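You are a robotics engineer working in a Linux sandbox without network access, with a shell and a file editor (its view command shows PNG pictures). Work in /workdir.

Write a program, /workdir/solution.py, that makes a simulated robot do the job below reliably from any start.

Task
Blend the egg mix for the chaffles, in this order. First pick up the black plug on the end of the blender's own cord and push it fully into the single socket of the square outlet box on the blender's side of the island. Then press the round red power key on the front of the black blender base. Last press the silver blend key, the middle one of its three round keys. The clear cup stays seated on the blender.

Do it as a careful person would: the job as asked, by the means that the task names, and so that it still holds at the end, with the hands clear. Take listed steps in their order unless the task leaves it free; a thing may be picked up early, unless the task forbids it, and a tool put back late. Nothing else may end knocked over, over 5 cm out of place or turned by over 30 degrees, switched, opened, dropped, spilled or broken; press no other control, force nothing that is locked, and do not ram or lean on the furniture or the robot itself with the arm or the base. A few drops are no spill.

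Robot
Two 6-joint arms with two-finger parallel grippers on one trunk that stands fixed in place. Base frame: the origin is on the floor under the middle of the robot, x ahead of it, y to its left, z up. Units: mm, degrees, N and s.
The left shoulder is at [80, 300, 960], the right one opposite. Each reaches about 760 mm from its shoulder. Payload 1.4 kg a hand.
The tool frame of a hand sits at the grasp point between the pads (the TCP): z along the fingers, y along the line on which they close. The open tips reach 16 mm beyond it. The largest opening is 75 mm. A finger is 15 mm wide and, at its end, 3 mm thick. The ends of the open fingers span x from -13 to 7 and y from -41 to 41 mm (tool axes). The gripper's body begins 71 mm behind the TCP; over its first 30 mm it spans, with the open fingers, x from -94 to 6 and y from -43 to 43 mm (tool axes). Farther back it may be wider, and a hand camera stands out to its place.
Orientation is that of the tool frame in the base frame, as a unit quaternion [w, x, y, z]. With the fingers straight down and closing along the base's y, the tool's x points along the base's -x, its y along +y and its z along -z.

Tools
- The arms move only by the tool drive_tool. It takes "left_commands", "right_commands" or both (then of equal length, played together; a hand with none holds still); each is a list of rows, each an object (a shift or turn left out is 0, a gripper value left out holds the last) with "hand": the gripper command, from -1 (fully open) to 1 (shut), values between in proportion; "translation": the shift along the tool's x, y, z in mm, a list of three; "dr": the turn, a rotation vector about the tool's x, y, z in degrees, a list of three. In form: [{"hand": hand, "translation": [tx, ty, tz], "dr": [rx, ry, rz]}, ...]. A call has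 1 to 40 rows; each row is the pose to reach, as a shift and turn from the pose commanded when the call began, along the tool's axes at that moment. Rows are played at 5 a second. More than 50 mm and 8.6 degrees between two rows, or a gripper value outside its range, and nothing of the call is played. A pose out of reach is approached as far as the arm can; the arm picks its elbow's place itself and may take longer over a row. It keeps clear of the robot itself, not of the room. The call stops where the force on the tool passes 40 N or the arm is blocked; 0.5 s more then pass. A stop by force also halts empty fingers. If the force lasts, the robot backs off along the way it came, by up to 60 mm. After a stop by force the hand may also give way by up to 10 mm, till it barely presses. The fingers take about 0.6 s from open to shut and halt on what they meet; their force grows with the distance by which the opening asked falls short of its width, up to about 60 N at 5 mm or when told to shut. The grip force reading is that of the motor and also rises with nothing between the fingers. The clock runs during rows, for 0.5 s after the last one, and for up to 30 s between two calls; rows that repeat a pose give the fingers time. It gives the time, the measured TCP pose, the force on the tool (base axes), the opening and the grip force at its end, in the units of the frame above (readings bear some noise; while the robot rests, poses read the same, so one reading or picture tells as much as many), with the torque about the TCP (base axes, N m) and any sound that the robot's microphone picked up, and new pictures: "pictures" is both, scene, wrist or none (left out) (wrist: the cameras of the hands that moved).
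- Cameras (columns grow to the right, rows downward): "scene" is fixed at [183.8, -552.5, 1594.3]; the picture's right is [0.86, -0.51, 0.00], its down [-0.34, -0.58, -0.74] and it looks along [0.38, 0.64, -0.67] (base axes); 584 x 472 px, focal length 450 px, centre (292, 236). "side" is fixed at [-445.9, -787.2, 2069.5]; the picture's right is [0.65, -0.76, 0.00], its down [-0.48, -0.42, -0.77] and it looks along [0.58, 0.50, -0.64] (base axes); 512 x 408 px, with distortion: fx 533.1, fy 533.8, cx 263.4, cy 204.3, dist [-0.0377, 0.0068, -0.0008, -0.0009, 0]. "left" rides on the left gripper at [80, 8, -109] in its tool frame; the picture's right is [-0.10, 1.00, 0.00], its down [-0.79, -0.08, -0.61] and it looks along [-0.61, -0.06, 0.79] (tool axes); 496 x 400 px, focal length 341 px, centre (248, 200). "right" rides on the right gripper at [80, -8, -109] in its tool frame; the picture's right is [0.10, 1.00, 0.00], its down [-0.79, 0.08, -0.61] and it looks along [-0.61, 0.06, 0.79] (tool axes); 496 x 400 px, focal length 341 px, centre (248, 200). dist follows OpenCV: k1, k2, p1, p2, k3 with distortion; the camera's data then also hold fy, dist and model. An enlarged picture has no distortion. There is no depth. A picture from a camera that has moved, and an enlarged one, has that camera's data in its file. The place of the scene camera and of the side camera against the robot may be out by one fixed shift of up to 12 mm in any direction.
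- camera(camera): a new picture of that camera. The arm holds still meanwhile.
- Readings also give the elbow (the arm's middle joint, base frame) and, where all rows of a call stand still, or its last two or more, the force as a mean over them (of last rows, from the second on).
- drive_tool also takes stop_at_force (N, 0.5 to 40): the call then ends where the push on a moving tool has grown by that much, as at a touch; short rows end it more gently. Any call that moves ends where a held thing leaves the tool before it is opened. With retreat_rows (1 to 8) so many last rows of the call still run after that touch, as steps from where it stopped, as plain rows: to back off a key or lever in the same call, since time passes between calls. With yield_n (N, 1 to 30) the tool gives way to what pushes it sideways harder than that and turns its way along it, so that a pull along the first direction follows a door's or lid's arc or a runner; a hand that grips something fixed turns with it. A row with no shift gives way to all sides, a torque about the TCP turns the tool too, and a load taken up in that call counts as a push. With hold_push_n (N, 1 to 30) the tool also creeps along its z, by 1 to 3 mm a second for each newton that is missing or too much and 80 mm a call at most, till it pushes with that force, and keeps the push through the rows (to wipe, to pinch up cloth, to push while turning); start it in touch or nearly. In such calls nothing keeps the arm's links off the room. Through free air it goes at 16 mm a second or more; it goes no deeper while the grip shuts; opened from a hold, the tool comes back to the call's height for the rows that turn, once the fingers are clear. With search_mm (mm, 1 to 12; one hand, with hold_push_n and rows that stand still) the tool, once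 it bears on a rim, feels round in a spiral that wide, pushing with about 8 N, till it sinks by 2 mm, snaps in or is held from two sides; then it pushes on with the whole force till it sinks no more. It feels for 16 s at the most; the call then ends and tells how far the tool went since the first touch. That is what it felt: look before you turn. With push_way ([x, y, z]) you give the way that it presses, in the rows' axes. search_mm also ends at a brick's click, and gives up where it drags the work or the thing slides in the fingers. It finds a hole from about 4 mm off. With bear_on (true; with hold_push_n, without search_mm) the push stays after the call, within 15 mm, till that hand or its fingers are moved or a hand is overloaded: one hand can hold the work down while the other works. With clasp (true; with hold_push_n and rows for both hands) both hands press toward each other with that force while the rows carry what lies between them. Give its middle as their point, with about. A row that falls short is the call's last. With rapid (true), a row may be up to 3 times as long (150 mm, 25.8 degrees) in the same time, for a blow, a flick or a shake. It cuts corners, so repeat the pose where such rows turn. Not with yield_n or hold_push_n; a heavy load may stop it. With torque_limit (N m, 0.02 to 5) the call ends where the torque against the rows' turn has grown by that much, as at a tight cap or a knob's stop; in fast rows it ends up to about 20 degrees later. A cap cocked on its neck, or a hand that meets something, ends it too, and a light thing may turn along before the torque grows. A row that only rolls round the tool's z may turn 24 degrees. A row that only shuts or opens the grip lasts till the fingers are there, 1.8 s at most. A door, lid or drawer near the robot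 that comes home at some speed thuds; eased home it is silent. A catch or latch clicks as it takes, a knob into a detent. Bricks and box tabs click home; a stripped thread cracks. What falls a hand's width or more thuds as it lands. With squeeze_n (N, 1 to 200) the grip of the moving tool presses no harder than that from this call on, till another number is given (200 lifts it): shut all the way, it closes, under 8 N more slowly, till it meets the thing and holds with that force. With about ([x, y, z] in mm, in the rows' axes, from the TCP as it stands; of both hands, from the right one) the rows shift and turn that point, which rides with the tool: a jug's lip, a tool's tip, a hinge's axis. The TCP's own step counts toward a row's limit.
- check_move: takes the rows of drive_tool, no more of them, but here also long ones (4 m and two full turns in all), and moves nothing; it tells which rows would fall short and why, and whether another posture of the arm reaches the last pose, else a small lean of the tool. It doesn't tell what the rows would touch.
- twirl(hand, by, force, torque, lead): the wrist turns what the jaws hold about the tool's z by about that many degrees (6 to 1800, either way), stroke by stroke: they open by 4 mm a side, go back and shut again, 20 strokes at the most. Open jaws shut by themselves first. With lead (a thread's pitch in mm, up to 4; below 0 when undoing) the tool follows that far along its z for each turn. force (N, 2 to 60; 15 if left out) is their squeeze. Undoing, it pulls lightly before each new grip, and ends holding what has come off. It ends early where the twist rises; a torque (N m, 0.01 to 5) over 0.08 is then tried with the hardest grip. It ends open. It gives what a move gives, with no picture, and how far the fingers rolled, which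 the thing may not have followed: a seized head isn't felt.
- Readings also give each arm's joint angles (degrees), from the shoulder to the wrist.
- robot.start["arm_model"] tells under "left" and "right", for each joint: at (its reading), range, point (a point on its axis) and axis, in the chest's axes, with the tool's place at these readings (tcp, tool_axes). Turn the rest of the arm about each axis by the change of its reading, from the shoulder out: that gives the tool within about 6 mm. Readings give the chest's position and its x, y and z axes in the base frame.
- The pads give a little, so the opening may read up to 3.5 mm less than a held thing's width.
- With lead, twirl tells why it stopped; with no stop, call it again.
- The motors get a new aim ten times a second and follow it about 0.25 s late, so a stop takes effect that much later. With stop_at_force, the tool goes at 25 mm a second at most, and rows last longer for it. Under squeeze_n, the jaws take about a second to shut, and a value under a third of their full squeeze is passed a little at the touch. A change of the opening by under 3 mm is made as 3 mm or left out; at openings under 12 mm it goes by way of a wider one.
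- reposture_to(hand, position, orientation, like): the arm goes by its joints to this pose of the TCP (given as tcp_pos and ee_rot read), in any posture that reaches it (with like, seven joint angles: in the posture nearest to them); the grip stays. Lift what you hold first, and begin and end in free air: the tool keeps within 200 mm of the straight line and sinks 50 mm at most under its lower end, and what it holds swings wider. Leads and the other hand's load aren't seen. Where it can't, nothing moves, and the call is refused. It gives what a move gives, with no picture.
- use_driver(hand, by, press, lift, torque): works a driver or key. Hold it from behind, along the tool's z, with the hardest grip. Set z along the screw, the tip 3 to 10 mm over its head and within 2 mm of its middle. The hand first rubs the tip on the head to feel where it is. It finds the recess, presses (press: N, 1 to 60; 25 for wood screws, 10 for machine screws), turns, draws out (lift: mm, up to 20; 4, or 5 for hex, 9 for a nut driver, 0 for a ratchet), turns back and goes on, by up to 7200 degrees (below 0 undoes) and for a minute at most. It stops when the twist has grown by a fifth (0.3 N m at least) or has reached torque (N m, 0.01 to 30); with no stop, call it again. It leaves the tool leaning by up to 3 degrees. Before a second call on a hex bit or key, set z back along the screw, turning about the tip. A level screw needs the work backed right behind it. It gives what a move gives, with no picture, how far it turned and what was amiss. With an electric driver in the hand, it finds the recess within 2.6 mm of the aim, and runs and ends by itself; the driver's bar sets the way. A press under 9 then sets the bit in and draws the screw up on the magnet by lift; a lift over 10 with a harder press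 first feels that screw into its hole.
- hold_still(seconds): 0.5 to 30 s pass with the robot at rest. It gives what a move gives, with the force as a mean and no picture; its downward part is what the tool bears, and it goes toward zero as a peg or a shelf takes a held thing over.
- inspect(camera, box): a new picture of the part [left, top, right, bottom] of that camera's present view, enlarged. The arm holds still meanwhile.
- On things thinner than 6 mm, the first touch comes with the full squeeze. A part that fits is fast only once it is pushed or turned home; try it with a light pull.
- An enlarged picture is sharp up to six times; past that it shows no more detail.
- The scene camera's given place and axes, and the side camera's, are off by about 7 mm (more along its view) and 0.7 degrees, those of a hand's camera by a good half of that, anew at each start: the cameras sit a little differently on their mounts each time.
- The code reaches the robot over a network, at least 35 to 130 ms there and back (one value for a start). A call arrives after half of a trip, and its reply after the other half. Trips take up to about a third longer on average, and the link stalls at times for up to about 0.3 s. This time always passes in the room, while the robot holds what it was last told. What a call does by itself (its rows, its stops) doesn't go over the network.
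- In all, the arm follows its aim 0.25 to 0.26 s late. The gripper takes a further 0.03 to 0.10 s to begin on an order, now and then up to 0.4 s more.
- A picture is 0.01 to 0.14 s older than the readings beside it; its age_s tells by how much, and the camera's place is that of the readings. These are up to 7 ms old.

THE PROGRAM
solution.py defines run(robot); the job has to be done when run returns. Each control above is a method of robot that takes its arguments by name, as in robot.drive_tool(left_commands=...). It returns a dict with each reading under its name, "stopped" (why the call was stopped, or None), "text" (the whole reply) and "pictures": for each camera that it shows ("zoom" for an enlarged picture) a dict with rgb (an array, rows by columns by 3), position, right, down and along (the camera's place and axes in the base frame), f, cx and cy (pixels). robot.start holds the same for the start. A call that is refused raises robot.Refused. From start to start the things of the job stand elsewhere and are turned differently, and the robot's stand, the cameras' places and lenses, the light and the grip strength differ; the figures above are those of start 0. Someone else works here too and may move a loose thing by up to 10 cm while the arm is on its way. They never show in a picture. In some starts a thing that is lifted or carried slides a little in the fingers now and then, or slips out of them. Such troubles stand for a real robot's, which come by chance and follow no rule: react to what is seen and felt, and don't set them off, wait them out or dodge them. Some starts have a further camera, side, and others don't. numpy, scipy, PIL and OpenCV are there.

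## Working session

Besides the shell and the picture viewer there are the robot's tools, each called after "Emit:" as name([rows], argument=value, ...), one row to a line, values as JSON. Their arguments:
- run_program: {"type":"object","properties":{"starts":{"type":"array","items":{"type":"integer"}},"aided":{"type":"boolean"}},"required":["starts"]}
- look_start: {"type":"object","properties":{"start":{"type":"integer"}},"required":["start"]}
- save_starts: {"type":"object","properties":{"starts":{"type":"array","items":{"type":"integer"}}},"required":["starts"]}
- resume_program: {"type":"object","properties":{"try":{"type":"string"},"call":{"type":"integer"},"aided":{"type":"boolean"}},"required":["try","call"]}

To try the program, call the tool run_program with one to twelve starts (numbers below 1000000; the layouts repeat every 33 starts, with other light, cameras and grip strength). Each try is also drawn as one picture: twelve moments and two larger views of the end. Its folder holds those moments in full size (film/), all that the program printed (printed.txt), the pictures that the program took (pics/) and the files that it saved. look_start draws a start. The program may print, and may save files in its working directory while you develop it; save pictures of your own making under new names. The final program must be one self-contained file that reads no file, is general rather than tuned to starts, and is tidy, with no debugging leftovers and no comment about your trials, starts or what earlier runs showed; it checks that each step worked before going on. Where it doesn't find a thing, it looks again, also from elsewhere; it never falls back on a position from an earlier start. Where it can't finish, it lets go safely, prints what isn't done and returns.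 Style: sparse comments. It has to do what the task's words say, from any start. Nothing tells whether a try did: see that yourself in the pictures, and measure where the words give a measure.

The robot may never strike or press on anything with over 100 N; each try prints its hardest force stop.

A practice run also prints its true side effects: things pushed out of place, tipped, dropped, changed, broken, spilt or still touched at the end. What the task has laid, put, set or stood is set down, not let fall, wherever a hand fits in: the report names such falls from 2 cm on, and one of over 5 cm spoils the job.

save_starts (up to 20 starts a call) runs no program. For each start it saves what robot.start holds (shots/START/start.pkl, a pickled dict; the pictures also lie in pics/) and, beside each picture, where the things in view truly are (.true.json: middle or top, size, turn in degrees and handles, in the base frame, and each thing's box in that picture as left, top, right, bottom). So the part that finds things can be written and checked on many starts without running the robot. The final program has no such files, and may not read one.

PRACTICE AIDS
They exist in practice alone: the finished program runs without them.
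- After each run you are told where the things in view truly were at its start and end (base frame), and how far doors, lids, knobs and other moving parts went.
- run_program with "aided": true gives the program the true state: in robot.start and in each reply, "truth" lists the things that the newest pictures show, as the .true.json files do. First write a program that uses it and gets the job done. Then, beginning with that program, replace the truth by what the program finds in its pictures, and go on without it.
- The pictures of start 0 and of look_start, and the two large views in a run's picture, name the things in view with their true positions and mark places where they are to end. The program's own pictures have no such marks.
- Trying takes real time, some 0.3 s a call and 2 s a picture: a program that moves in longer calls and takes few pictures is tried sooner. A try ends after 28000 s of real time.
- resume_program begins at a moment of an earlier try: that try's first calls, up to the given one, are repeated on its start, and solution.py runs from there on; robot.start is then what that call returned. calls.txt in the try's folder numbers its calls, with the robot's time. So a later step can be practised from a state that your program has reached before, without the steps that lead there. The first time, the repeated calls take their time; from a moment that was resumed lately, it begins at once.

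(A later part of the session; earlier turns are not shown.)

Emit:
run_program(starts=[0,2,6,12,13,15,17,18,20,28], aided=true)

```text
start 0: the program ran to its end; ended at 226 s after 164 calls; force stops 0; side effects: none; picture: runs/025_start0/film.png
truly, at the start (base frame, mm): blender plug middle [582.0, 13.0, 947.0], turned -12.0 degrees; socket middle [589.0, 243.0, 948.0], turned 135.0 degrees; power key middle [620.0, -157.0, 1016.0], slid to -0.0 (shut 0.0, open 2.0); blend key middle [647.0, -181.0, 1016.0], slid to -0.0 (shut 0.0, open 2.0); blender cord middle [589.0, 67.0, 933.0]; pulse key middle [674.0, -204.0, 1016.0], slid to -0.0 (shut 0.0, open 2.0); measuring jug middle [712.0, 316.0, 986.0], turned 135.0 degrees; blender base middle [704.0, -109.0, 1020.0], turned 139.0 degrees; blender lid middle [721.0, -96.0, 1107.0], turned 139.0 degrees
truly, at the end (base frame, mm): blender plug middle [589.0, 243.0, 974.0], turned 135.0 degrees; socket middle [589.0, 243.0, 948.0], turned 135.0 degrees; power key middle [620.0, -157.0, 1016.0], slid to -0.0 (shut 0.0, open 2.0); blend key middle [647.0, -181.0, 1016.0], slid to -0.0 (shut 0.0, open 2.0); pulse key middle [674.0, -204.0, 1016.0], slid to -0.0 (shut 0.0, open 2.0); measuring jug middle [712.0, 316.0, 986.0], turned 135.0 degrees; blender lid middle [721.0, -96.0, 1107.0], turned 139.0 degrees; blender base middle [704.0, -109.0, 1020.0], turned 139.0 degrees; blender cord middle [668.0, 127.0, 945.0]; blender cup middle [721.0, -96.0, 1195.0], turned 139.0 degrees
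truly, parts that move: power key slides from 0 (shut) to 2 (open) mm: -0 at the start, -0 to -0 on the way, -0 at the end; blend key slides from 0 (shut) to 2 (open) mm: -0 at the start, -0 to -0 on the way, -0 at the end; pulse key slides from 0 (shut) to 2 (open) mm: -0 at the start, -0 to -0 on the way, -0 at the end

start 2: the program ran to its end; ended at 183 s after 129 calls; force stops 0; side effects: none; picture: runs/025_start2/film.png
truly, at the start (base frame, mm): blender plug middle [597.0, 56.0, 947.0], turned -122.0 degrees; socket middle [589.0, 313.0, 948.0], turned 135.0 degrees; power key middle [620.0, -86.0, 1016.0], slid to -0.0 (shut 0.0, open 2.0); blend key middle [647.0, -110.0, 1016.0], slid to -0.0 (shut 0.0, open 2.0); blender cord middle [659.0, 114.0, 937.0]; measuring jug middle [712.0, 387.0, 986.0], turned 135.0 degrees; pulse key middle [674.0, -134.0, 1016.0], slid to -0.0 (shut 0.0, open 2.0); blender base middle [704.0, -38.0, 1020.0], turned 139.0 degrees
truly, at the end (base frame, mm): blender plug middle [575.0, 58.0, 933.0], turned 126.0 degrees; socket middle [589.0, 313.0, 948.0], turned 135.0 degrees; power key middle [620.0, -86.0, 1016.0], slid to -0.0 (shut 0.0, open 2.0); blend key middle [647.0, -110.0, 1016.0], slid to -0.0 (shut 0.0, open 2.0); blender cord middle [657.0, 118.0, 930.0]; measuring jug middle [712.0, 387.0, 986.0], turned 135.0 degrees; pulse key middle [674.0, -134.0, 1016.0], slid to -0.0 (shut 0.0, open 2.0); blender lid middle [721.0, -25.0, 1107.0], turned 139.0 degrees; blender cup middle [721.0, -25.0, 1195.0], turned 139.0 degrees; blender base middle [704.0, -38.0, 1020.0], turned 139.0 degrees
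truly, parts that move: power key slides from 0 (shut) to 2 (open) mm: -0 at the start, -0 to -0 on the way, -0 at the end; blend key slides from 0 (shut) to 2 (open) mm: -0 at the start, -0 to -0 on the way, -0 at the end; pulse key slides from 0 (shut) to 2 (open) mm: -0 at the start, -0 to -0 on the way, -0 at the end
Not done: the plug is not in the socket: the plug went out of sight

start 6: the program ran to its end; ended at 131 s after 111 calls; force stops 0; side effects: none; picture: runs/025_start6/film.png
truly, at the start (base frame, mm): blender plug middle [633.0, 53.0, 947.0], turned 145.0 degrees; socket middle [624.0, 278.0, 948.0], turned 135.0 degrees; power key middle [655.0, -122.0, 1016.0], slid to -0.0 (shut 0.0, open 2.0); blend key middle [682.0, -145.0, 1016.0], slid to -0.0 (shut 0.0, open 2.0); pulse key middle [710.0, -169.0, 1016.0], slid to -0.0 (shut 0.0, open 2.0); measuring jug middle [747.0, 351.0, 986.0], turned 135.0 degrees; blender cord middle [704.0, 73.0, 936.0]; blender base middle [740.0, -74.0, 1020.0], turned 139.0 degrees
truly, at the end (base frame, mm): blender plug middle [624.0, 278.0, 974.0], turned 135.0 degrees; socket middle [624.0, 278.0, 948.0], turned 135.0 degrees; power key middle [655.0, -122.0, 1016.0], slid to -0.0 (shut 0.0, open 2.0); blend key middle [682.0, -145.0, 1016.0], slid to -0.0 (shut 0.0, open 2.0); pulse key middle [710.0, -169.0, 1016.0], slid to -0.0 (shut 0.0, open 2.0); blender cord middle [698.0, 156.0, 944.0]; measuring jug middle [747.0, 351.0, 986.0], turned 135.0 degrees; blender lid middle [756.0, -60.0, 1107.0], turned 139.0 degrees; blender base middle [740.0, -74.0, 1020.0], turned 139.0 degrees; blender cup middle [756.0, -60.0, 1195.0], turned 139.0 degrees
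truly, parts that move: power key slides from 0 (shut) to 2 (open) mm: -0 at the start, -0 to -0 on the way, -0 at the end; blend key slides from 0 (shut) to 2 (open) mm: -0 at the start, -0 to -0 on the way, -0 at the end; pulse key slides from 0 (shut) to 2 (open) mm: -0 at the start, -0 to -0 on the way, -0 at the end

start 12: the program ran to its end; ended at 156 s after 107 calls; force stops 0; side effects: none; picture: runs/025_start12/film.png
truly, at the start (base frame, mm): blender plug middle [539.0, 109.0, 947.0], turned -48.0 degrees; socket middle [554.0, 349.0, 948.0], turned 135.0 degrees; power key middle [585.0, -51.0, 1016.0], slid to -0.0 (shut 0.0, open 2.0); blend key middle [612.0, -75.0, 1016.0], slid to -0.0 (shut 0.0, open 2.0); blender cord middle [570.0, 173.0, 936.0]; pulse key middle [639.0, -98.0, 1016.0], slid to -0.0 (shut 0.0, open 2.0); measuring jug middle [677.0, 422.0, 986.0], turned 135.0 degrees; blender base middle [669.0, -3.0, 1020.0], turned 139.0 degrees
truly, at the end (base frame, mm): blender plug middle [554.0, 349.0, 974.0], turned 135.0 degrees; socket middle [554.0, 349.0, 948.0], turned 135.0 degrees; power key middle [585.0, -51.0, 1016.0], slid to -0.0 (shut 0.0, open 2.0); blend key middle [612.0, -75.0, 1016.0], slid to -0.0 (shut 0.0, open 2.0); blender cord middle [639.0, 221.0, 946.0]; pulse key middle [639.0, -98.0, 1016.0], slid to -0.0 (shut 0.0, open 2.0); measuring jug middle [677.0, 422.0, 986.0], turned 135.0 degrees; blender lid middle [686.0, 10.0, 1107.0], turned 139.0 degrees; blender base middle [669.0, -3.0, 1020.0], turned 139.0 degrees; blender cup middle [686.0, 10.0, 1195.0], turned 139.0 degrees
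truly, parts that move: power key slides from 0 (shut) to 2 (open) mm: -0 at the start, -0 to -0 on the way, -0 at the end; blend key slides from 0 (shut) to 2 (open) mm: -0 at the start, -0 to -0 on the way, -0 at the end; pulse key slides from 0 (shut) to 2 (open) mm: -0 at the start, -0 to -0 on the way, -0 at the end

start 13: the program ran to its end; ended at 420 s after 277 calls; force stops 1, the hardest at 40 N; side effects: none; picture: runs/025_start13/film.png
truly, at the start (base frame, mm): blender plug middle [669.0, 80.0, 947.0], turned -31.0 degrees; socket middle [660.0, 313.0, 948.0], turned 135.0 degrees; power key middle [691.0, -86.0, 1016.0], slid to -0.0 (shut 0.0, open 2.0); blend key middle [718.0, -110.0, 1016.0], slid to -0.0 (shut 0.0, open 2.0); blender cord middle [685.0, 137.0, 936.0]; pulse key middle [745.0, -134.0, 1016.0], slid to -0.0 (shut 0.0, open 2.0); measuring jug middle [783.0, 387.0, 986.0], turned 135.0 degrees
truly, at the end (base frame, mm): blender plug middle [703.0, 43.0, 928.0], turned -31.0 degrees; socket middle [660.0, 313.0, 948.0], turned 135.0 degrees; power key middle [691.0, -86.0, 1016.0], slid to -0.0 (shut 0.0, open 2.0); blender cord middle [675.0, 126.0, 923.0]; blender lid middle [792.0, -25.0, 1107.0], turned 139.0 degrees; blender base middle [775.0, -38.0, 1020.0], turned 139.0 degrees; blender cup middle [792.0, -25.0, 1195.0], turned 139.0 degrees
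truly, parts that move: power key slides from 0 (shut) to 2 (open) mm: -0 at the start, -0 to -0 on the way, -0 at the end; blend key slides from 0 (shut) to 2 (open) mm: -0 at the start, -0 to -0 on the way, -0 at the end; pulse key slides from 0 (shut) to 2 (open) mm: -0 at the start, -0 to -0 on the way, -0 at the end
Not done: the plug is not in the socket: the plug cannot be gripped where it lies

start 15: the program ran to its end; ended at 368 s after 243 calls; force stops 2, the hardest at 40 N; side effects: none; picture: runs/025_start15/film.png
truly, at the start (base frame, mm): blender plug middle [600.0, 139.0, 929.0], turned 33.0 degrees; socket middle [624.0, 349.0, 948.0], turned 135.0 degrees; power key middle [655.0, -51.0, 1016.0], slid to -0.0 (shut 0.0, open 2.0); blend key middle [682.0, -75.0, 1016.0], slid to -0.0 (shut 0.0, open 2.0); blender cord middle [669.0, 151.0, 928.0]; measuring jug middle [747.0, 422.0, 986.0], turned 135.0 degrees; pulse key middle [710.0, -98.0, 1016.0], slid to -0.0 (shut 0.0, open 2.0)
truly, at the end (base frame, mm): blender plug middle [618.0, 112.0, 928.0], turned 39.0 degrees; socket middle [624.0, 349.0, 948.0], turned 135.0 degrees; power key middle [655.0, -51.0, 1016.0], slid to -0.0 (shut 0.0, open 2.0); blend key middle [682.0, -75.0, 1016.0], slid to -0.0 (shut 0.0, open 2.0); blender cord middle [672.0, 140.0, 923.0]; pulse key middle [710.0, -98.0, 1016.0], slid to -0.0 (shut 0.0, open 2.0); measuring jug middle [747.0, 422.0, 986.0], turned 135.0 degrees
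truly, parts that move: power key slides from 0 (shut) to 2 (open) mm: -0 at the start, -0 to -0 on the way, -0 at the end; blend key slides from 0 (shut) to 2 (open) mm: -0 at the start, -0 to -0 on the way, -0 at the end; pulse key slides from 0 (shut) to 2 (open) mm: -0 at the start, -0 to -0 on the way, -0 at the end
Not done: the plug is not in the socket: the plug went out of sight

start 17: the program ran to its end; ended at 301 s after 212 calls; force stops 0; side effects: none; picture: runs/025_start17/film.png
truly, at the start (base frame, mm): blender plug middle [640.0, 163.0, 928.0], turned 53.0 degrees; socket middle [624.0, 349.0, 948.0], turned 135.0 degrees; power key middle [655.0, -51.0, 1016.0], slid to -0.0 (shut 0.0, open 2.0); blend key middle [682.0, -75.0, 1016.0], slid to -0.0 (shut 0.0, open 2.0); blender cord middle [688.0, 162.0, 931.0]; measuring jug middle [747.0, 422.0, 986.0], turned 135.0 degrees; pulse key middle [710.0, -98.0, 1016.0], slid to -0.0 (shut 0.0, open 2.0)
truly, at the end (base frame, mm): blender plug middle [647.0, 195.0, 734.0], turned 102.0 degrees; socket middle [624.0, 349.0, 948.0], turned 135.0 degrees; power key middle [655.0, -51.0, 1016.0], slid to -0.0 (shut 0.0, open 2.0); blend key middle [682.0, -75.0, 1016.0], slid to -0.0 (shut 0.0, open 2.0); blender lid middle [756.0, 10.0, 1107.0], turned 139.0 degrees; pulse key middle [710.0, -98.0, 1016.0], slid to -0.0 (shut 0.0, open 2.0); blender base middle [740.0, -3.0, 1020.0], turned 139.0 degrees; blender cord middle [661.0, 169.0, 867.0]; blender cup middle [756.0, 10.0, 1195.0], turned 139.0 degrees
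truly, parts that move: power key slides from 0 (shut) to 2 (open) mm: -0 at the start, -0 to -0 on the way, -0 at the end; blend key slides from 0 (shut) to 2 (open) mm: -0 at the start, -0 to -0 on the way, -0 at the end; pulse key slides from 0 (shut) to 2 (open) mm: -0 at the start, -0 to -0 on the way, -0 at the end
Not done: the plug was not found

start 18: the program ran to its end; ended at 190 s after 153 calls; force stops 1, the hardest at 40 N; side effects: none; picture: runs/025_start18/film.png
truly, at the start (base frame, mm): blender plug middle [540.0, -25.0, 929.0], turned 129.0 degrees; socket middle [624.0, 278.0, 948.0], turned 135.0 degrees; power key middle [655.0, -122.0, 1016.0], slid to -0.0 (shut 0.0, open 2.0); blend key middle [682.0, -145.0, 1016.0], slid to -0.0 (shut 0.0, open 2.0); blender cord middle [583.0, 52.0, 879.0]; pulse key middle [710.0, -169.0, 1016.0], slid to -0.0 (shut 0.0, open 2.0); measuring jug middle [747.0, 351.0, 986.0], turned 135.0 degrees; blender base middle [740.0, -74.0, 1020.0], turned 139.0 degrees
truly, at the end (base frame, mm): blender plug middle [624.0, 278.0, 974.0], turned 135.0 degrees; socket middle [624.0, 278.0, 948.0], turned 135.0 degrees; power key middle [655.0, -122.0, 1016.0], slid to -0.0 (shut 0.0, open 2.0); blend key middle [682.0, -145.0, 1016.0], slid to -0.0 (shut 0.0, open 2.0); pulse key middle [710.0, -169.0, 1016.0], slid to -0.0 (shut 0.0, open 2.0); blender cord middle [706.0, 158.0, 949.0]; measuring jug middle [747.0, 351.0, 986.0], turned 135.0 degrees; blender lid middle [756.0, -60.0, 1107.0], turned 139.0 degrees; blender base middle [740.0, -74.0, 1020.0], turned 139.0 degrees
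truly, parts that move: power key slides from 0 (shut) to 2 (open) mm: -0 at the start, -0 to -0 on the way, -0 at the end; blend key slides from 0 (shut) to 2 (open) mm: -0 at the start, -0 to -0 on the way, -0 at the end; pulse key slides from 0 (shut) to 2 (open) mm: -0 at the start, -0 to -0 on the way, -0 at the end

start 20: the program ran to its end; ended at 611 s after 414 calls; force stops 0; side effects: blender plug was dropped, not set down; picture: runs/025_start20/film.png
truly, at the start (base frame, mm): blender plug middle [612.0, 57.0, 947.0], turned 9.0 degrees; socket middle [624.0, 278.0, 948.0], turned 135.0 degrees; power key middle [655.0, -122.0, 1016.0], slid to -0.0 (shut 0.0, open 2.0); blend key middle [682.0, -145.0, 1016.0], slid to -0.0 (shut 0.0, open 2.0); blender cord middle [614.0, 101.0, 929.0]; pulse key middle [710.0, -169.0, 1016.0], slid to -0.0 (shut 0.0, open 2.0); measuring jug middle [747.0, 351.0, 986.0], turned 135.0 degrees; blender base middle [740.0, -74.0, 1020.0], turned 139.0 degrees
truly, at the end (base frame, mm): blender plug middle [593.0, 107.0, 530.0], turned -140.0 degrees; socket middle [624.0, 278.0, 948.0], turned 135.0 degrees; power key middle [655.0, -122.0, 1016.0], slid to -0.0 (shut 0.0, open 2.0); blend key middle [682.0, -145.0, 1016.0], slid to -0.0 (shut 0.0, open 2.0); pulse key middle [710.0, -169.0, 1016.0], slid to -0.0 (shut 0.0, open 2.0); blender lid middle [756.0, -60.0, 1107.0], turned 139.0 degrees; blender base middle [740.0, -74.0, 1020.0], turned 139.0 degrees; blender cup middle [756.0, -60.0, 1195.0], turned 139.0 degrees; blender cord middle [607.0, 117.0, 776.0]
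truly, parts that move: power key slides from 0 (shut) to 2 (open) mm: -0 at the start, -0 to -0 on the way, -0 at the end; blend key slides from 0 (shut) to 2 (open) mm: -0 at the start, -0 to -0 on the way, -0 at the end; pulse key slides from 0 (shut) to 2 (open) mm: -0 at the start, -0 to -0 on the way, -0 at the end
Not done: the plug is not in the socket: the plug cannot be gripped where it lies

start 28: the program ran to its end; ended at 247 s after 176 calls; force stops 0; side effects: none; picture: runs/025_start28/film.png
truly, at the start (base frame, mm): blender plug middle [569.0, 7.0, 930.0], turned -109.0 degrees; socket middle [660.0, 313.0, 948.0], turned 135.0 degrees; power key middle [691.0, -86.0, 1016.0], slid to -0.0 (shut 0.0, open 2.0); blend key middle [718.0, -110.0, 1016.0], slid to -0.0 (shut 0.0, open 2.0); blender cord middle [631.0, 98.0, 890.0]; pulse key middle [745.0, -134.0, 1016.0], slid to -0.0 (shut 0.0, open 2.0); measuring jug middle [783.0, 387.0, 986.0], turned 135.0 degrees
truly, at the end (base frame, mm): blender plug middle [660.0, 313.0, 974.0], turned 135.0 degrees; socket middle [660.0, 313.0, 948.0], turned 135.0 degrees; power key middle [691.0, -86.0, 1016.0], slid to -0.0 (shut 0.0, open 2.0); blend key middle [718.0, -110.0, 1016.0], slid to -0.0 (shut 0.0, open 2.0); blender cord middle [737.0, 191.0, 947.0]; pulse key middle [745.0, -134.0, 1016.0], slid to -0.0 (shut 0.0, open 2.0); measuring jug middle [783.0, 387.0, 986.0], turned 135.0 degrees
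truly, parts that move: power key slides from 0 (shut) to 2 (open) mm: -0 at the start, -0 to -0 on the way, -0 at the end; blend key slides from 0 (shut) to 2 (open) mm: -0 at the start, -0 to -0 on the way, -0 at the end; pulse key slides from 0 (shut) to 2 (open) mm: -0 at the start, -0 to -0 on the way, -0 at the end
```

```bash
cd /workdir; wc -l src/*.py; cat src/f_job.py
```

```text
   81 src/a_geom.py
  122 src/b_shape.py
  275 src/c_view.py
   78 src/cc_things.py
  184 src/d_arm.py
  135 src/e_find.py
  188 src/ee_plan.py
  453 src/f_job.py
 1516 total
# ----------------------------------------------------------------- the job

HIGH = WORKTOP + 165


class Job(Planner):
    def __init__(self, robot):
        super().__init__(Arm(robot, 'left'), Arm(robot, 'right'))
        self.robot = robot  #DBG
        self.panel = None
        self.last_seen = None
        self.misses = 0

    # Getting about

    def travel(self, arm, goal, **options):
        """Go to a pose by a way above the things on the worktop."""
        ways = [goal]
        if norm((goal - arm.pose)[:2, 3]) > 40:
            ways[:0] = [arm.raised(T, HIGH) for T in (arm.pose, goal) if T[2, 3] < HIGH - 20]
        arm.move(*ways, step=45, turn=8, **options)

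    def go_look(self, arm, at, azimuth, dip, distance):
        for T in arm.lookouts(at, azimuth, dip, distance):
            if T[2, 3] > HIGH - 40 and self.clearance(T) > 45:
                self.travel(arm, T, grip=OPEN)
                return True
        return False

    def park(self, arm):
        side = np.sign(arm.points[0, 1])
        self.travel(arm, pose([380, side * 290, HIGH + 20], pointing(0, 35)))

    # Finding

    def survey(self):
        for arm in (self.left, self.right):
            x, y, _ = arm.pose[:3, 3]
            arm.move(pose([min(x - 20, 350), y, HIGH], pointing(0, 25)), step=45, grip=OPEN)
            arm.calibrated = arm.calibrated or arm.calibrate(arm.look())
        for y, azimuth in ((310, 0), (420, 15), (200, -15), (310, -25)):
            if self.socket is None and self.go_look(self.left, np.array([600, y, WORKTOP + PLATE_HEIGHT]), azimuth, 38, 340):
                self.socket = find_socket(self.left)
        if self.socket is None:
            raise Failed('the socket was not found')
        self.find_blender()
        tr('survey', self)  #DBG

    def find_blender(self):
        lookouts = [([650, y, WORKTOP + KEY_HEIGHT], azimuth) for y, azimuth in ((-110, 32), (-30, 45), (-200, 15), (-110, 50))]
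        if self.panel is not None:
            lookouts.insert(0, (self.panel[:3, 3], heading(-self.panel[:3, 2]) - 10))
        for at, azimuth in lookouts:
            panel = find_panel(self.right) if self.go_look(self.right, np.array(at), azimuth, 18, 330) else None
            if panel is not None:
                self.panel = panel
                self.blender = pose([*panel[:2, 3], WORKTOP], rot(Z * heading(panel[:3, 0]))) @ pose(Y * BASE_BEHIND_KEYS)
                return
        raise Failed('the keys of the blender were not found')

    def search(self, at, ways):
        """Look for the plug near a place with both hands' cameras; gives (score, its pose for the left hand, its cord)."""
        ahead = heading(self.blender[:3, 0])
        arms = [arm for arm, (turn, dip) in zip((self.left, self.right), ways) if self.go_look(arm, at, ahead + turn, dip, 340)]
        guesses = [guess for arm in arms for guess in plug_guesses(arm.zoom(at, 235), at, self.blender)]
        best = 0.0, None, None
        for score, guess in distinct(guesses, 35, 3):
            if score > 0.5 and best[0] < 1.2:
                views = [arm.zoom(apply(guess, PLUG.middle) + Z * 22, 175) for arm in arms]
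                matches, plugs = match_plug(views, guess)
                cord, evidence = trace_cord(views, plugs)
                total = np.mean(matches) + evidence[:12].mean() - 0.15 * (len(views) < 2)
                for v, T, m in zip(views, plugs, matches): tr(f'guess {score:.2f} {m:.2f} {total:.2f} x{cord[4, 0]:.0f}', self, T, v if total > 0.9 else None, pts=apply(T, cord))  #DBG
                if total > best[0]:
                    turn = HALF_TURN if cord[4, 0] < 0 else np.eye(4)
                    sure = np.argmax(np.cumsum(evidence - 0.27)) + 1
                    clearest = 0 if matches[0] > 0.62 else np.argmax(matches)
                    best = total, plugs[clearest] @ turn, apply(turn, cord[:sure])
        return best

    def find_plug(self):
        """Search the worktop beside the blender from one pair of lookouts after another."""
        beside, behind, before = apply(self.blender, [(-165, -10, 25), (-190, 140, 25), (-150, -120, 25)])
        usual, other, steep = ((15, 38), (92, 32)), ((-20, 30), (70, 42)), ((50, 38), (100, 40))
        searches = [(beside, usual), (beside, other), (behind, usual), (before, other), (beside, steep)]
        if self.last_seen is not None:
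            searches.insert(0, (np.r_[self.last_seen[:2], beside[2]], usual))
        best = 0.0, None, None
        for at, ways in searches:
            best = max(best, self.search(at, ways), key=lambda b: b[0])
            if best[0] > 1.08:
                break
        self.park(self.right)
        if best[0] < 0.95:
            raise Failed('the plug was not found')
        _, plug, self.cord = best
        # A cord that comes back round the plug shows which way it is twisted.
        wrap = heading(self.cord[-1])
        self.spin = self.spun(plug, Rotation.from_rotvec(Z * -2.4 * np.sign(wrap) * (abs(wrap) > 70)).as_quat())
        return plug

    def see_plug(self, arm, plug, span, trust=(8, 5), resting=False):
        """Fit the plug near where it is expected; None if it isn't there."""
        view = arm.zoom(apply(plug, PLUG.middle), 100 + span)
        other = self.right if arm is self.left else self.left
        if other.held is not None:
            fingers = [apply(inv(other.held), piece) for piece in finger_shape(other.width).pieces[::2]]
            plug = follow(view, Shape(PLUG.pieces + fingers, step=1.0), plug, span, trust)[1]
            view.hiders.append((finger_shape(other.width, 1.5), plug @ inv(other.held)))
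            span = 4
        score, seen = follow(view, PLUG, plug, span, trust, judge=likeness if resting else quality)
        tr(f'see {arm.side} {quality(view, PLUG, seen):.2f} {likeness(view, PLUG, seen):.2f} off {offset(plug, seen)}', self, seen, view)  #DBG
        if score < (0.4 if resting else 0.52):
            return None
        self.last_seen, self.spin = seen[:3, 3], self.spun(seen, self.spin)
        return seen

    # Holding the plug

    def close_in(self, arm, plug, grasp, resting=False):
        """Bring the open fingers round the plug, looking again at each stage, and grip it."""
        for span, back, leeway in ((20, 38, 1), (10, 14, 1), (6, 0, 1), (5, 0, 1), (5, 0, 1.3), (5, 0, 1.8)):
            plug = self.see_plug(arm, plug, span, resting=resting)
            if plug is None:
                raise Missed('the plug went out of sight')
            if resting and back:
                lift = pose(Z * np.clip(WORKTOP - apply(plug, PLUG.corners)[:, 2].min(), -12, 12))
                plug, arm.bias = lift @ plug, inv(arm.reading) @ lift @ arm.pose
                grasp = self.grasp(plug, arm.pose)
            miss = apply(inv(arm.pose) @ plug @ grasp, PAD) - PAD
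            dbg('   miss', miss)  #DBG
            if resting and not self.seatable(inv(grasp), self.spin):
                leeway += 0.6
            if (abs(miss) < leeway * np.array([2.5, 3.5, 2.5])).all():
                break
            arm.settle(backed(plug @ grasp, back), 1.5 + back / 5, step=15, grip=opening(girth(grasp) + 18))
        else:
            raise Missed('the plug gives way before the fingers')
        arm.grip(SHUT)
        tr(f'shut {arm.width}', self)  #DBG
        if abs(arm.width + 0.8 - girth(grasp)) > (5 if girth(grasp) < 15 else 2.2):
            raise Missed('the fingers did not close squarely on the plug')
        held = inv(grasp)
        across = held[:3, np.argmax(abs(held[1, :2]))]
        square = rot(np.degrees(np.cross(across, Y * np.sign(across[1]))))
        arm.held = placed(square @ held[:3, :3], apply(grasp, PAD), PAD)

    def check_grip(self, arm):
        if arm.width < min(12, girth(inv(arm.held)) - 6):
            arm.held = None
            raise Missed('the plug slipped out of the fingers')

    def check_hold(self, arm):
        """See how the plug sits in the fingers now."""
        self.check_grip(arm)
        for span, trust in ((7, (5, 8)), (20, (10, 15))):
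            plug = self.see_plug(arm, arm.pose @ arm.held, span, trust)
            if plug is not None:
                arm.held = inv(arm.pose) @ plug
                dbg('   held', apply(inv(arm.held), PAD), slant(arm.held), arm.held[1, :3], 'twist', twist(self.spin))  #DBG
                break

    def let_go(self, arm, back=75):
        arm.grip(opening(np.clip(arm.width + 24, 44, 75)))
        arm.held = None
        arm.move(backed(arm.pose, back), step=15)

    def put_down(self, arm):
        goal = self.laying(arm)
        self.travel(arm, nudged(goal, Z * 40))
        arm.settle(goal, 3, step=10)
        self.let_go(arm)
        self.park(arm)

    def pick(self):
        left = self.left
        plug = self.find_plug()
        grasp = self.grasp(plug)
        self.travel(left, backed(plug @ grasp, 75, 20))
        self.close_in(left, plug, grasp, resting=True)
        left.settle(left.raised(left.pose, left.pose[2, 3] + 65), 8, step=15)
        self.check_hold(left)

    def give(self):
        """Have the right hand take the plug by its pins, so that the left one can take a better hold."""
        left, right = self.left, self.right
        plans = self.giving(left.held)
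        if not plans:
            self.spin = -self.spin
            plans = self.giving(left.held)
        if not plans:
            self.put_down(left)
            raise Missed('the plug cannot be handed over')
        plug, pins = plans[self.misses // 2 % len(plans)]
        dbg('  give L', desc(plug @ inv(left.held)), 'R', desc(plug @ pins), 'cord', plug[:3, 2], 'hook', plug[:3, 0], apply(inv(self.blender), plug[:3, 3]).round(), len(plans))  #DBG
        goal = plug @ inv(left.held)
        left.move(left.raised(left.pose, HIGH - 20), goal, step=25)
        left.settle(goal, 5)
        self.check_hold(left)
        plug = left.pose @ left.held
        self.travel(right, backed(plug @ pins, 140))
        right.move(backed(plug @ pins, 70))
        self.close_in(right, plug, pins)
        self.let_go(left, 120)
        self.check_hold(right)

    def take(self):
        """Take the plug back from the right hand."""
        left, right = self.left, self.right
        meetings, pins = self.meeting_poses(), inv(right.held)
        plan = self.taking(*meetings, pins, self.spin) or self.taking(*meetings, pins, -self.spin)
        if plan is None:
            self.put_down(right)
            raise Missed('the plug cannot be taken back')
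        _, plug, grasp = plan
        dbg('  take L', desc(plug @ grasp), 'R', desc(plug @ inv(right.held)), 'cord', plug[:3, 2], 'hook', plug[:3, 0], apply(inv(self.blender), plug[:3, 3]).round(), girth(grasp))  #DBG
        right.settle(plug @ pins, 5, step=25)
        self.check_hold(right)
        plug = right.pose @ right.held
        left.move(backed(plug @ grasp, 120), backed(plug @ grasp, 70))
        self.close_in(left, plug, grasp)
        self.let_go(right, 120)
        self.park(right)
        self.check_hold(left)

    # Plugging in

    def view_socket(self, arm, plug, span):
        """A picture of the plug at the socket. The hand's pose is corrected by the socket; None if that isn't seen."""
        view = arm.zoom((self.socket[:3, 3] + plug[:3, 3]) / 2, 75 + 2 * span + plug[2, 3] - self.socket[2, 3])
        if arm is self.right:
            view.hiders += self.left.hiders(2.5)
        view.hiders.append((PLUG, plug))
        score, seen = follow(view, SOCKET, self.socket, span, (6, 2), 0.65)
        view.hiders.pop()
        tr(f'sock {arm.side} {score:.2f} {offset(self.socket, seen)}', self, None, view, [(SOCKET, seen)]) if span > 6 or score < 0.5 else 0  #DBG
        if score < (0.28 if gap(seen, self.socket)[0] < 7 else 0.45):
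            return None
        view.shift(self.socket @ inv(seen))
        arm.bias = inv(arm.reading) @ self.socket @ inv(seen) @ arm.pose
        return view

    def see_over_socket(self, arms, span=6):
        """Find the held plug against the socket; gives whether both were seen."""
        left = self.left
        self.check_grip(left)
        views = [self.view_socket(arm, left.pose @ left.held, span) for arm in arms]
        if views[0] is None:
            return False
        views = [view for view in views if view is not None]
        score, plug = follow(views[0], PLUG, left.pose @ left.held, 5, (3, 4), 0.6)
        if len(views) > 1:
            views[1].hiders = self.right.hiders() + left.hiders(2.5)
            side_score, side = follow(views[1], PLUG, plug, 6, (3, 3), 0.65)
            if side_score > 0.45:
                plug = fit(views, PLUG, plug, (4, 4), [(0.2, 0.3)] * 2, [plug, side], (0.7, 0.4, 0.2))[0]
        for v in views: tr(f'both {quality(v, PLUG, plug):.2f}', self, plug, v, [(PLUG, plug), (SOCKET, self.socket)])  #DBG
        if score > 0.4:
            left.held, self.last_seen = inv(left.pose) @ plug, plug[:3, 3]
        return score > 0.4

    def creep(self, aim):
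        """Come to a command with every joint turning one way, so that friction acts alike each time."""
        arm = self.left
        joints = arm.solve(aim)[0] + np.outer((1, 1, 0.75, 0.5, 0.25, 0.1, 0, 0), [2, -2.5, -2.5, 3, 3, 3])
        arm.play(list(arm.forward(joints)[0]))

    def carry(self):
        """Bring the plug over the socket; gives the hands whose cameras see it.

        It goes high, which draws the cord onto the worktop and leaves it trailing behind the plug.
        """
        left = self.left
        seated = self.seat @ inv(left.held)
        halfway = nudged(seated, self.blender[:3, :3] @ [120, -50, 0])
        left.move(left.raised(left.pose, WORKTOP + 215), left.raised(halfway, WORKTOP + 225),
                  left.raised(seated, WORKTOP + 180), nudged(seated, Z * 70), step=30)
        over = nudged(seated, Z * 38)
        left.settle(over, 6)
        side = heading(over[:3, 2]) + 105
        if side < 90 and self.go_look(self.right, self.seat[:3, 3] + Z * 20, side, 22, 370):
            return [left, self.right]
        return [left]

    def line_up(self, arms, seat):
        """Bring the pins just over the slots."""
        left = self.left
        if not self.see_over_socket(arms, 16):
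            left.move(nudged(left.pose, Z * (32 - (left.pose @ left.held - seat)[2, 3])))
            if not self.see_over_socket(arms, 32):
                raise Missed('the plug cannot be seen over the socket')
        for height, gain in ((32, 1), (23, 1), (23, 1), (23, 0.8), (23, 0.7), (23, 0.6), (23, 0.6), (23, 0.6)):
            plug, goal = left.pose @ left.held, nudged(seat, Z * height)
            miss = apply(plug, PIN_TIPS) - apply(goal, PIN_TIPS)
            if height < 30 and norm(miss[:2]) < 1.1 and abs(miss[2]) < 3.5 and gap(plug, goal)[1] < 2:
                return
            change = offset(plug, goal) * gain
            self.creep(nudged(plug, change[:3], change[3:]) @ inv(plug) @ left.aim @ left.bias)
            self.see_over_socket(arms)

    def push(self, start, depths, forces):
        """Push the plug down from a command, by these depths and with these forces."""
        left = self.left
        tips = apply(start @ left.held, PIN_TIPS)
        left.play([left.pushing(nudged(start, -Z * d), -Z * f, tips - Z * d) for d, f in np.broadcast(depths, forces)])

    def enter(self, arms):
        """Slip the pins into the slots under a light push; gives the command for the plug's full depth."""
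        left = self.left
        sight = level(heading(left.pose[:3, 2]))
        for along in (0, 0, 2, -2, 4, -4):
            self.line_up(arms, nudged(self.seat, sight * along))
            start, height = left.aim @ left.bias, (left.pose @ left.held - self.seat)[2, 3]
            self.push(start, [1, 3, 5, 6.5, 8, 9, 10, 11.5, 13, 14, 15, 14, 14], [0, 0, 0, 0, 0, 1, 2, 3, 5, 6, 7, 2, 2])
            tr('entered', self, left.pose @ left.held)  #DBG
            if (left.pose @ left.held - self.seat)[2, 3] < 14:
                return nudged(start, -Z * (height - 2))
            left.play(between(left.aim @ left.bias, nudged(start, Z * 8), 10, 3))
        raise Missed('the pins did not find the slots')

    def standing_out(self, arms):
        """How far the plug, with its pins in the slots, stands out of the socket; nan if it isn't seen well."""
        views = [view for view in (self.view_socket(arm, nudged(self.seat, Z * 3), 12) for arm in arms) if view is not None]
        for view in views:
            view.hiders.append((SOCKET, self.socket))
        fits = [fit(views, PLUG, nudged(self.seat, Z * up), (0.4, 0.4, 3, 1, 1, 1), blur=(1, 0.6, 0.3))[0] for up in (0, 3, 6, 10)]
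        scores = [sum(quality(view, PLUG, T) for view in views) / max(1, len(views)) for T in fits]
        for v in views: tr(f'both out {max(scores):.2f}', self, fits[np.argmax(scores)], v, [(PLUG, fits[np.argmax(scores)]), (SOCKET, self.socket)])  #DBG
        return (fits[np.argmax(scores)] - self.seat)[2, 3] if max(scores) > 0.5 else np.nan

    def insert(self):
        left = self.left
        arms = self.carry()
        home = self.enter(arms)
        left.heard = ''
        for force in (28, 31, 34, 36):
            self.push(home, 0, np.r_[np.linspace(4, force, 12), force, np.linspace(force, 1, 10), 1])
            # Let go between pushes, so that a plug held askew can right itself in the slots.
            left.grip(opening(left.width + 12))
            out = self.standing_out(arms)
            dbg('pushed', force, left.heard, out)  #DBG
            if out < 0.7 or ('snap' in left.heard and not out > 2.5):
                return self.let_go(left)
            out = 5 if np.isnan(out) else out
            left.settle(nudged(self.seat, Z * out) @ inv(left.held), 1.5)
            left.grip(SHUT)
            self.check_grip(left)
            home = nudged(left.aim @ left.bias, -Z * (out - 2))
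        left.settle(nudged(left.pose, Z * 45), 8, step=8)
        self.check_hold(left)
        raise Missed('the plug did not go home')

    def plug_in(self):
        left, right = self.left, self.right
        doubtful = False
        for _ in range(14):
            try:
                if right.held is not None:
                    self.take()
                elif left.held is None:
                    self.pick()
                elif doubtful or not self.seatable(left.held, self.spin):
                    self.give()
                else:
                    self.insert()
                    return self.park(left)
                doubtful = False
            except Missed as why:
                dbg('MISSED', why)  #DBG
                self.misses += 1
                doubtful = self.misses % 2 == 0
                self.clear_hands()
                if self.misses == 7:
                    raise Failed(f'the plug is not in the socket: {why}')
        raise Failed('the plug is not in the socket')

    def clear_hands(self):
        """Draw the empty hands back."""
        for arm in (self.right, self.left):
            if arm.held is None and arm.pose[2, 3] < HIGH:
                self.let_go(arm, 70)
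        if self.right.held is None:
            self.park(self.right)

    def give_up(self):
        self.clear_hands()
        for arm in (self.right, self.left):
            if arm.held is not None:
                self.put_down(arm)

    # The keys

    def see_panel(self, size=120):
        """Correct the right hand's pose by the keys, and read the display."""
        arm = self.right
        for span in (12, 30):
            view = arm.zoom(apply(self.panel, Y * 12), size + span)
            score, seen = follow(view, PANEL, self.panel, span, (8, 3))
            tr(f'panel {score:.2f} {offset(self.panel, seen)} {apply(inv(seen) @ arm.pose, FINGERTIP)}', self, None, view if score < 0.7 else None, [(PANEL, seen)])  #DBG
            if score > 0.6:
                arm.bias = inv(arm.reading) @ self.panel @ inv(seen) @ arm.pose
                return read_display(view, seen)
        raise Failed('the keys went out of sight')

    def touching(self, across):
        """The right hand's pose with its tips on the key that lies so far right of the middle one."""
        turn, tilt = combinations((0, -10, 10, -20, -30), (66, 60, 72, 54))
        hands = placed(pointing(heading(-self.panel[:3, 2]) + turn, tilt), FINGERTIP, apply(self.panel, X * across))
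        spare = np.minimum(*(self.right.solve(backed(hands, back))[1] for back in (-20, 60)))
        return hands[np.argmax(np.minimum(spare, 10) - 0.2 * abs(turn) - 0.2 * abs(tilt - 66))]

    def press(self, across, name):
        """Tap a key, gently at first, and check by the display that it took."""
        arm = self.right
        touch, rest = self.touching(across), backed(self.touching(-36), 75)
        if gap(arm.pose, rest)[0] > 25:
            arm.move(rest, grip=SHUT)
        before = self.see_panel()
        for force in (6, 8, 11, 15):
            arm.move(backed(touch, 30))
            for _ in range(4):
                self.see_panel()
                if norm(apply(inv(backed(touch, 10)) @ arm.pose, FINGERTIP) - FINGERTIP) < 2.5:
                    break
                arm.settle(backed(touch, 10))
            start, way = arm.aim @ arm.bias, touch[:3, 2]
            bottom = backed(start, (arm.pose - touch)[:3, 3] @ way - 2)
            push = [arm.pushing(bottom, way * force * part, apply(touch, FINGERTIP)) for part in (0.33, 0.67, 1, 1)]
            arm.heard = ''  #DBG
            # A slow release lets the key bounce and switch again.
            arm.play(between(start, bottom, 4, 5) + push + [backed(start, 15), backed(start, 50)])
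            tr(f'press {force} {arm.heard}', self)  #DBG
            arm.move(rest)
            after = self.see_panel()
            dbg('display', before.mean(), after.mean(), display_differs(before, after))  #DBG
            if display_differs(before, after):
                return
        raise Failed(f'the blender did not answer its {name} key')


def run(robot):
    job = Job(robot)
    try:
        job.survey()
        job.plug_in()
        job.find_blender()
        job.press(-36, 'power')
        job.press(0, 'blend')
        job.park(job.right)
    except (Failed, robot.Refused) as why:
        print('Not done:', why)
        dbg('FAILED', why)  #DBG
        job.give_up()
```

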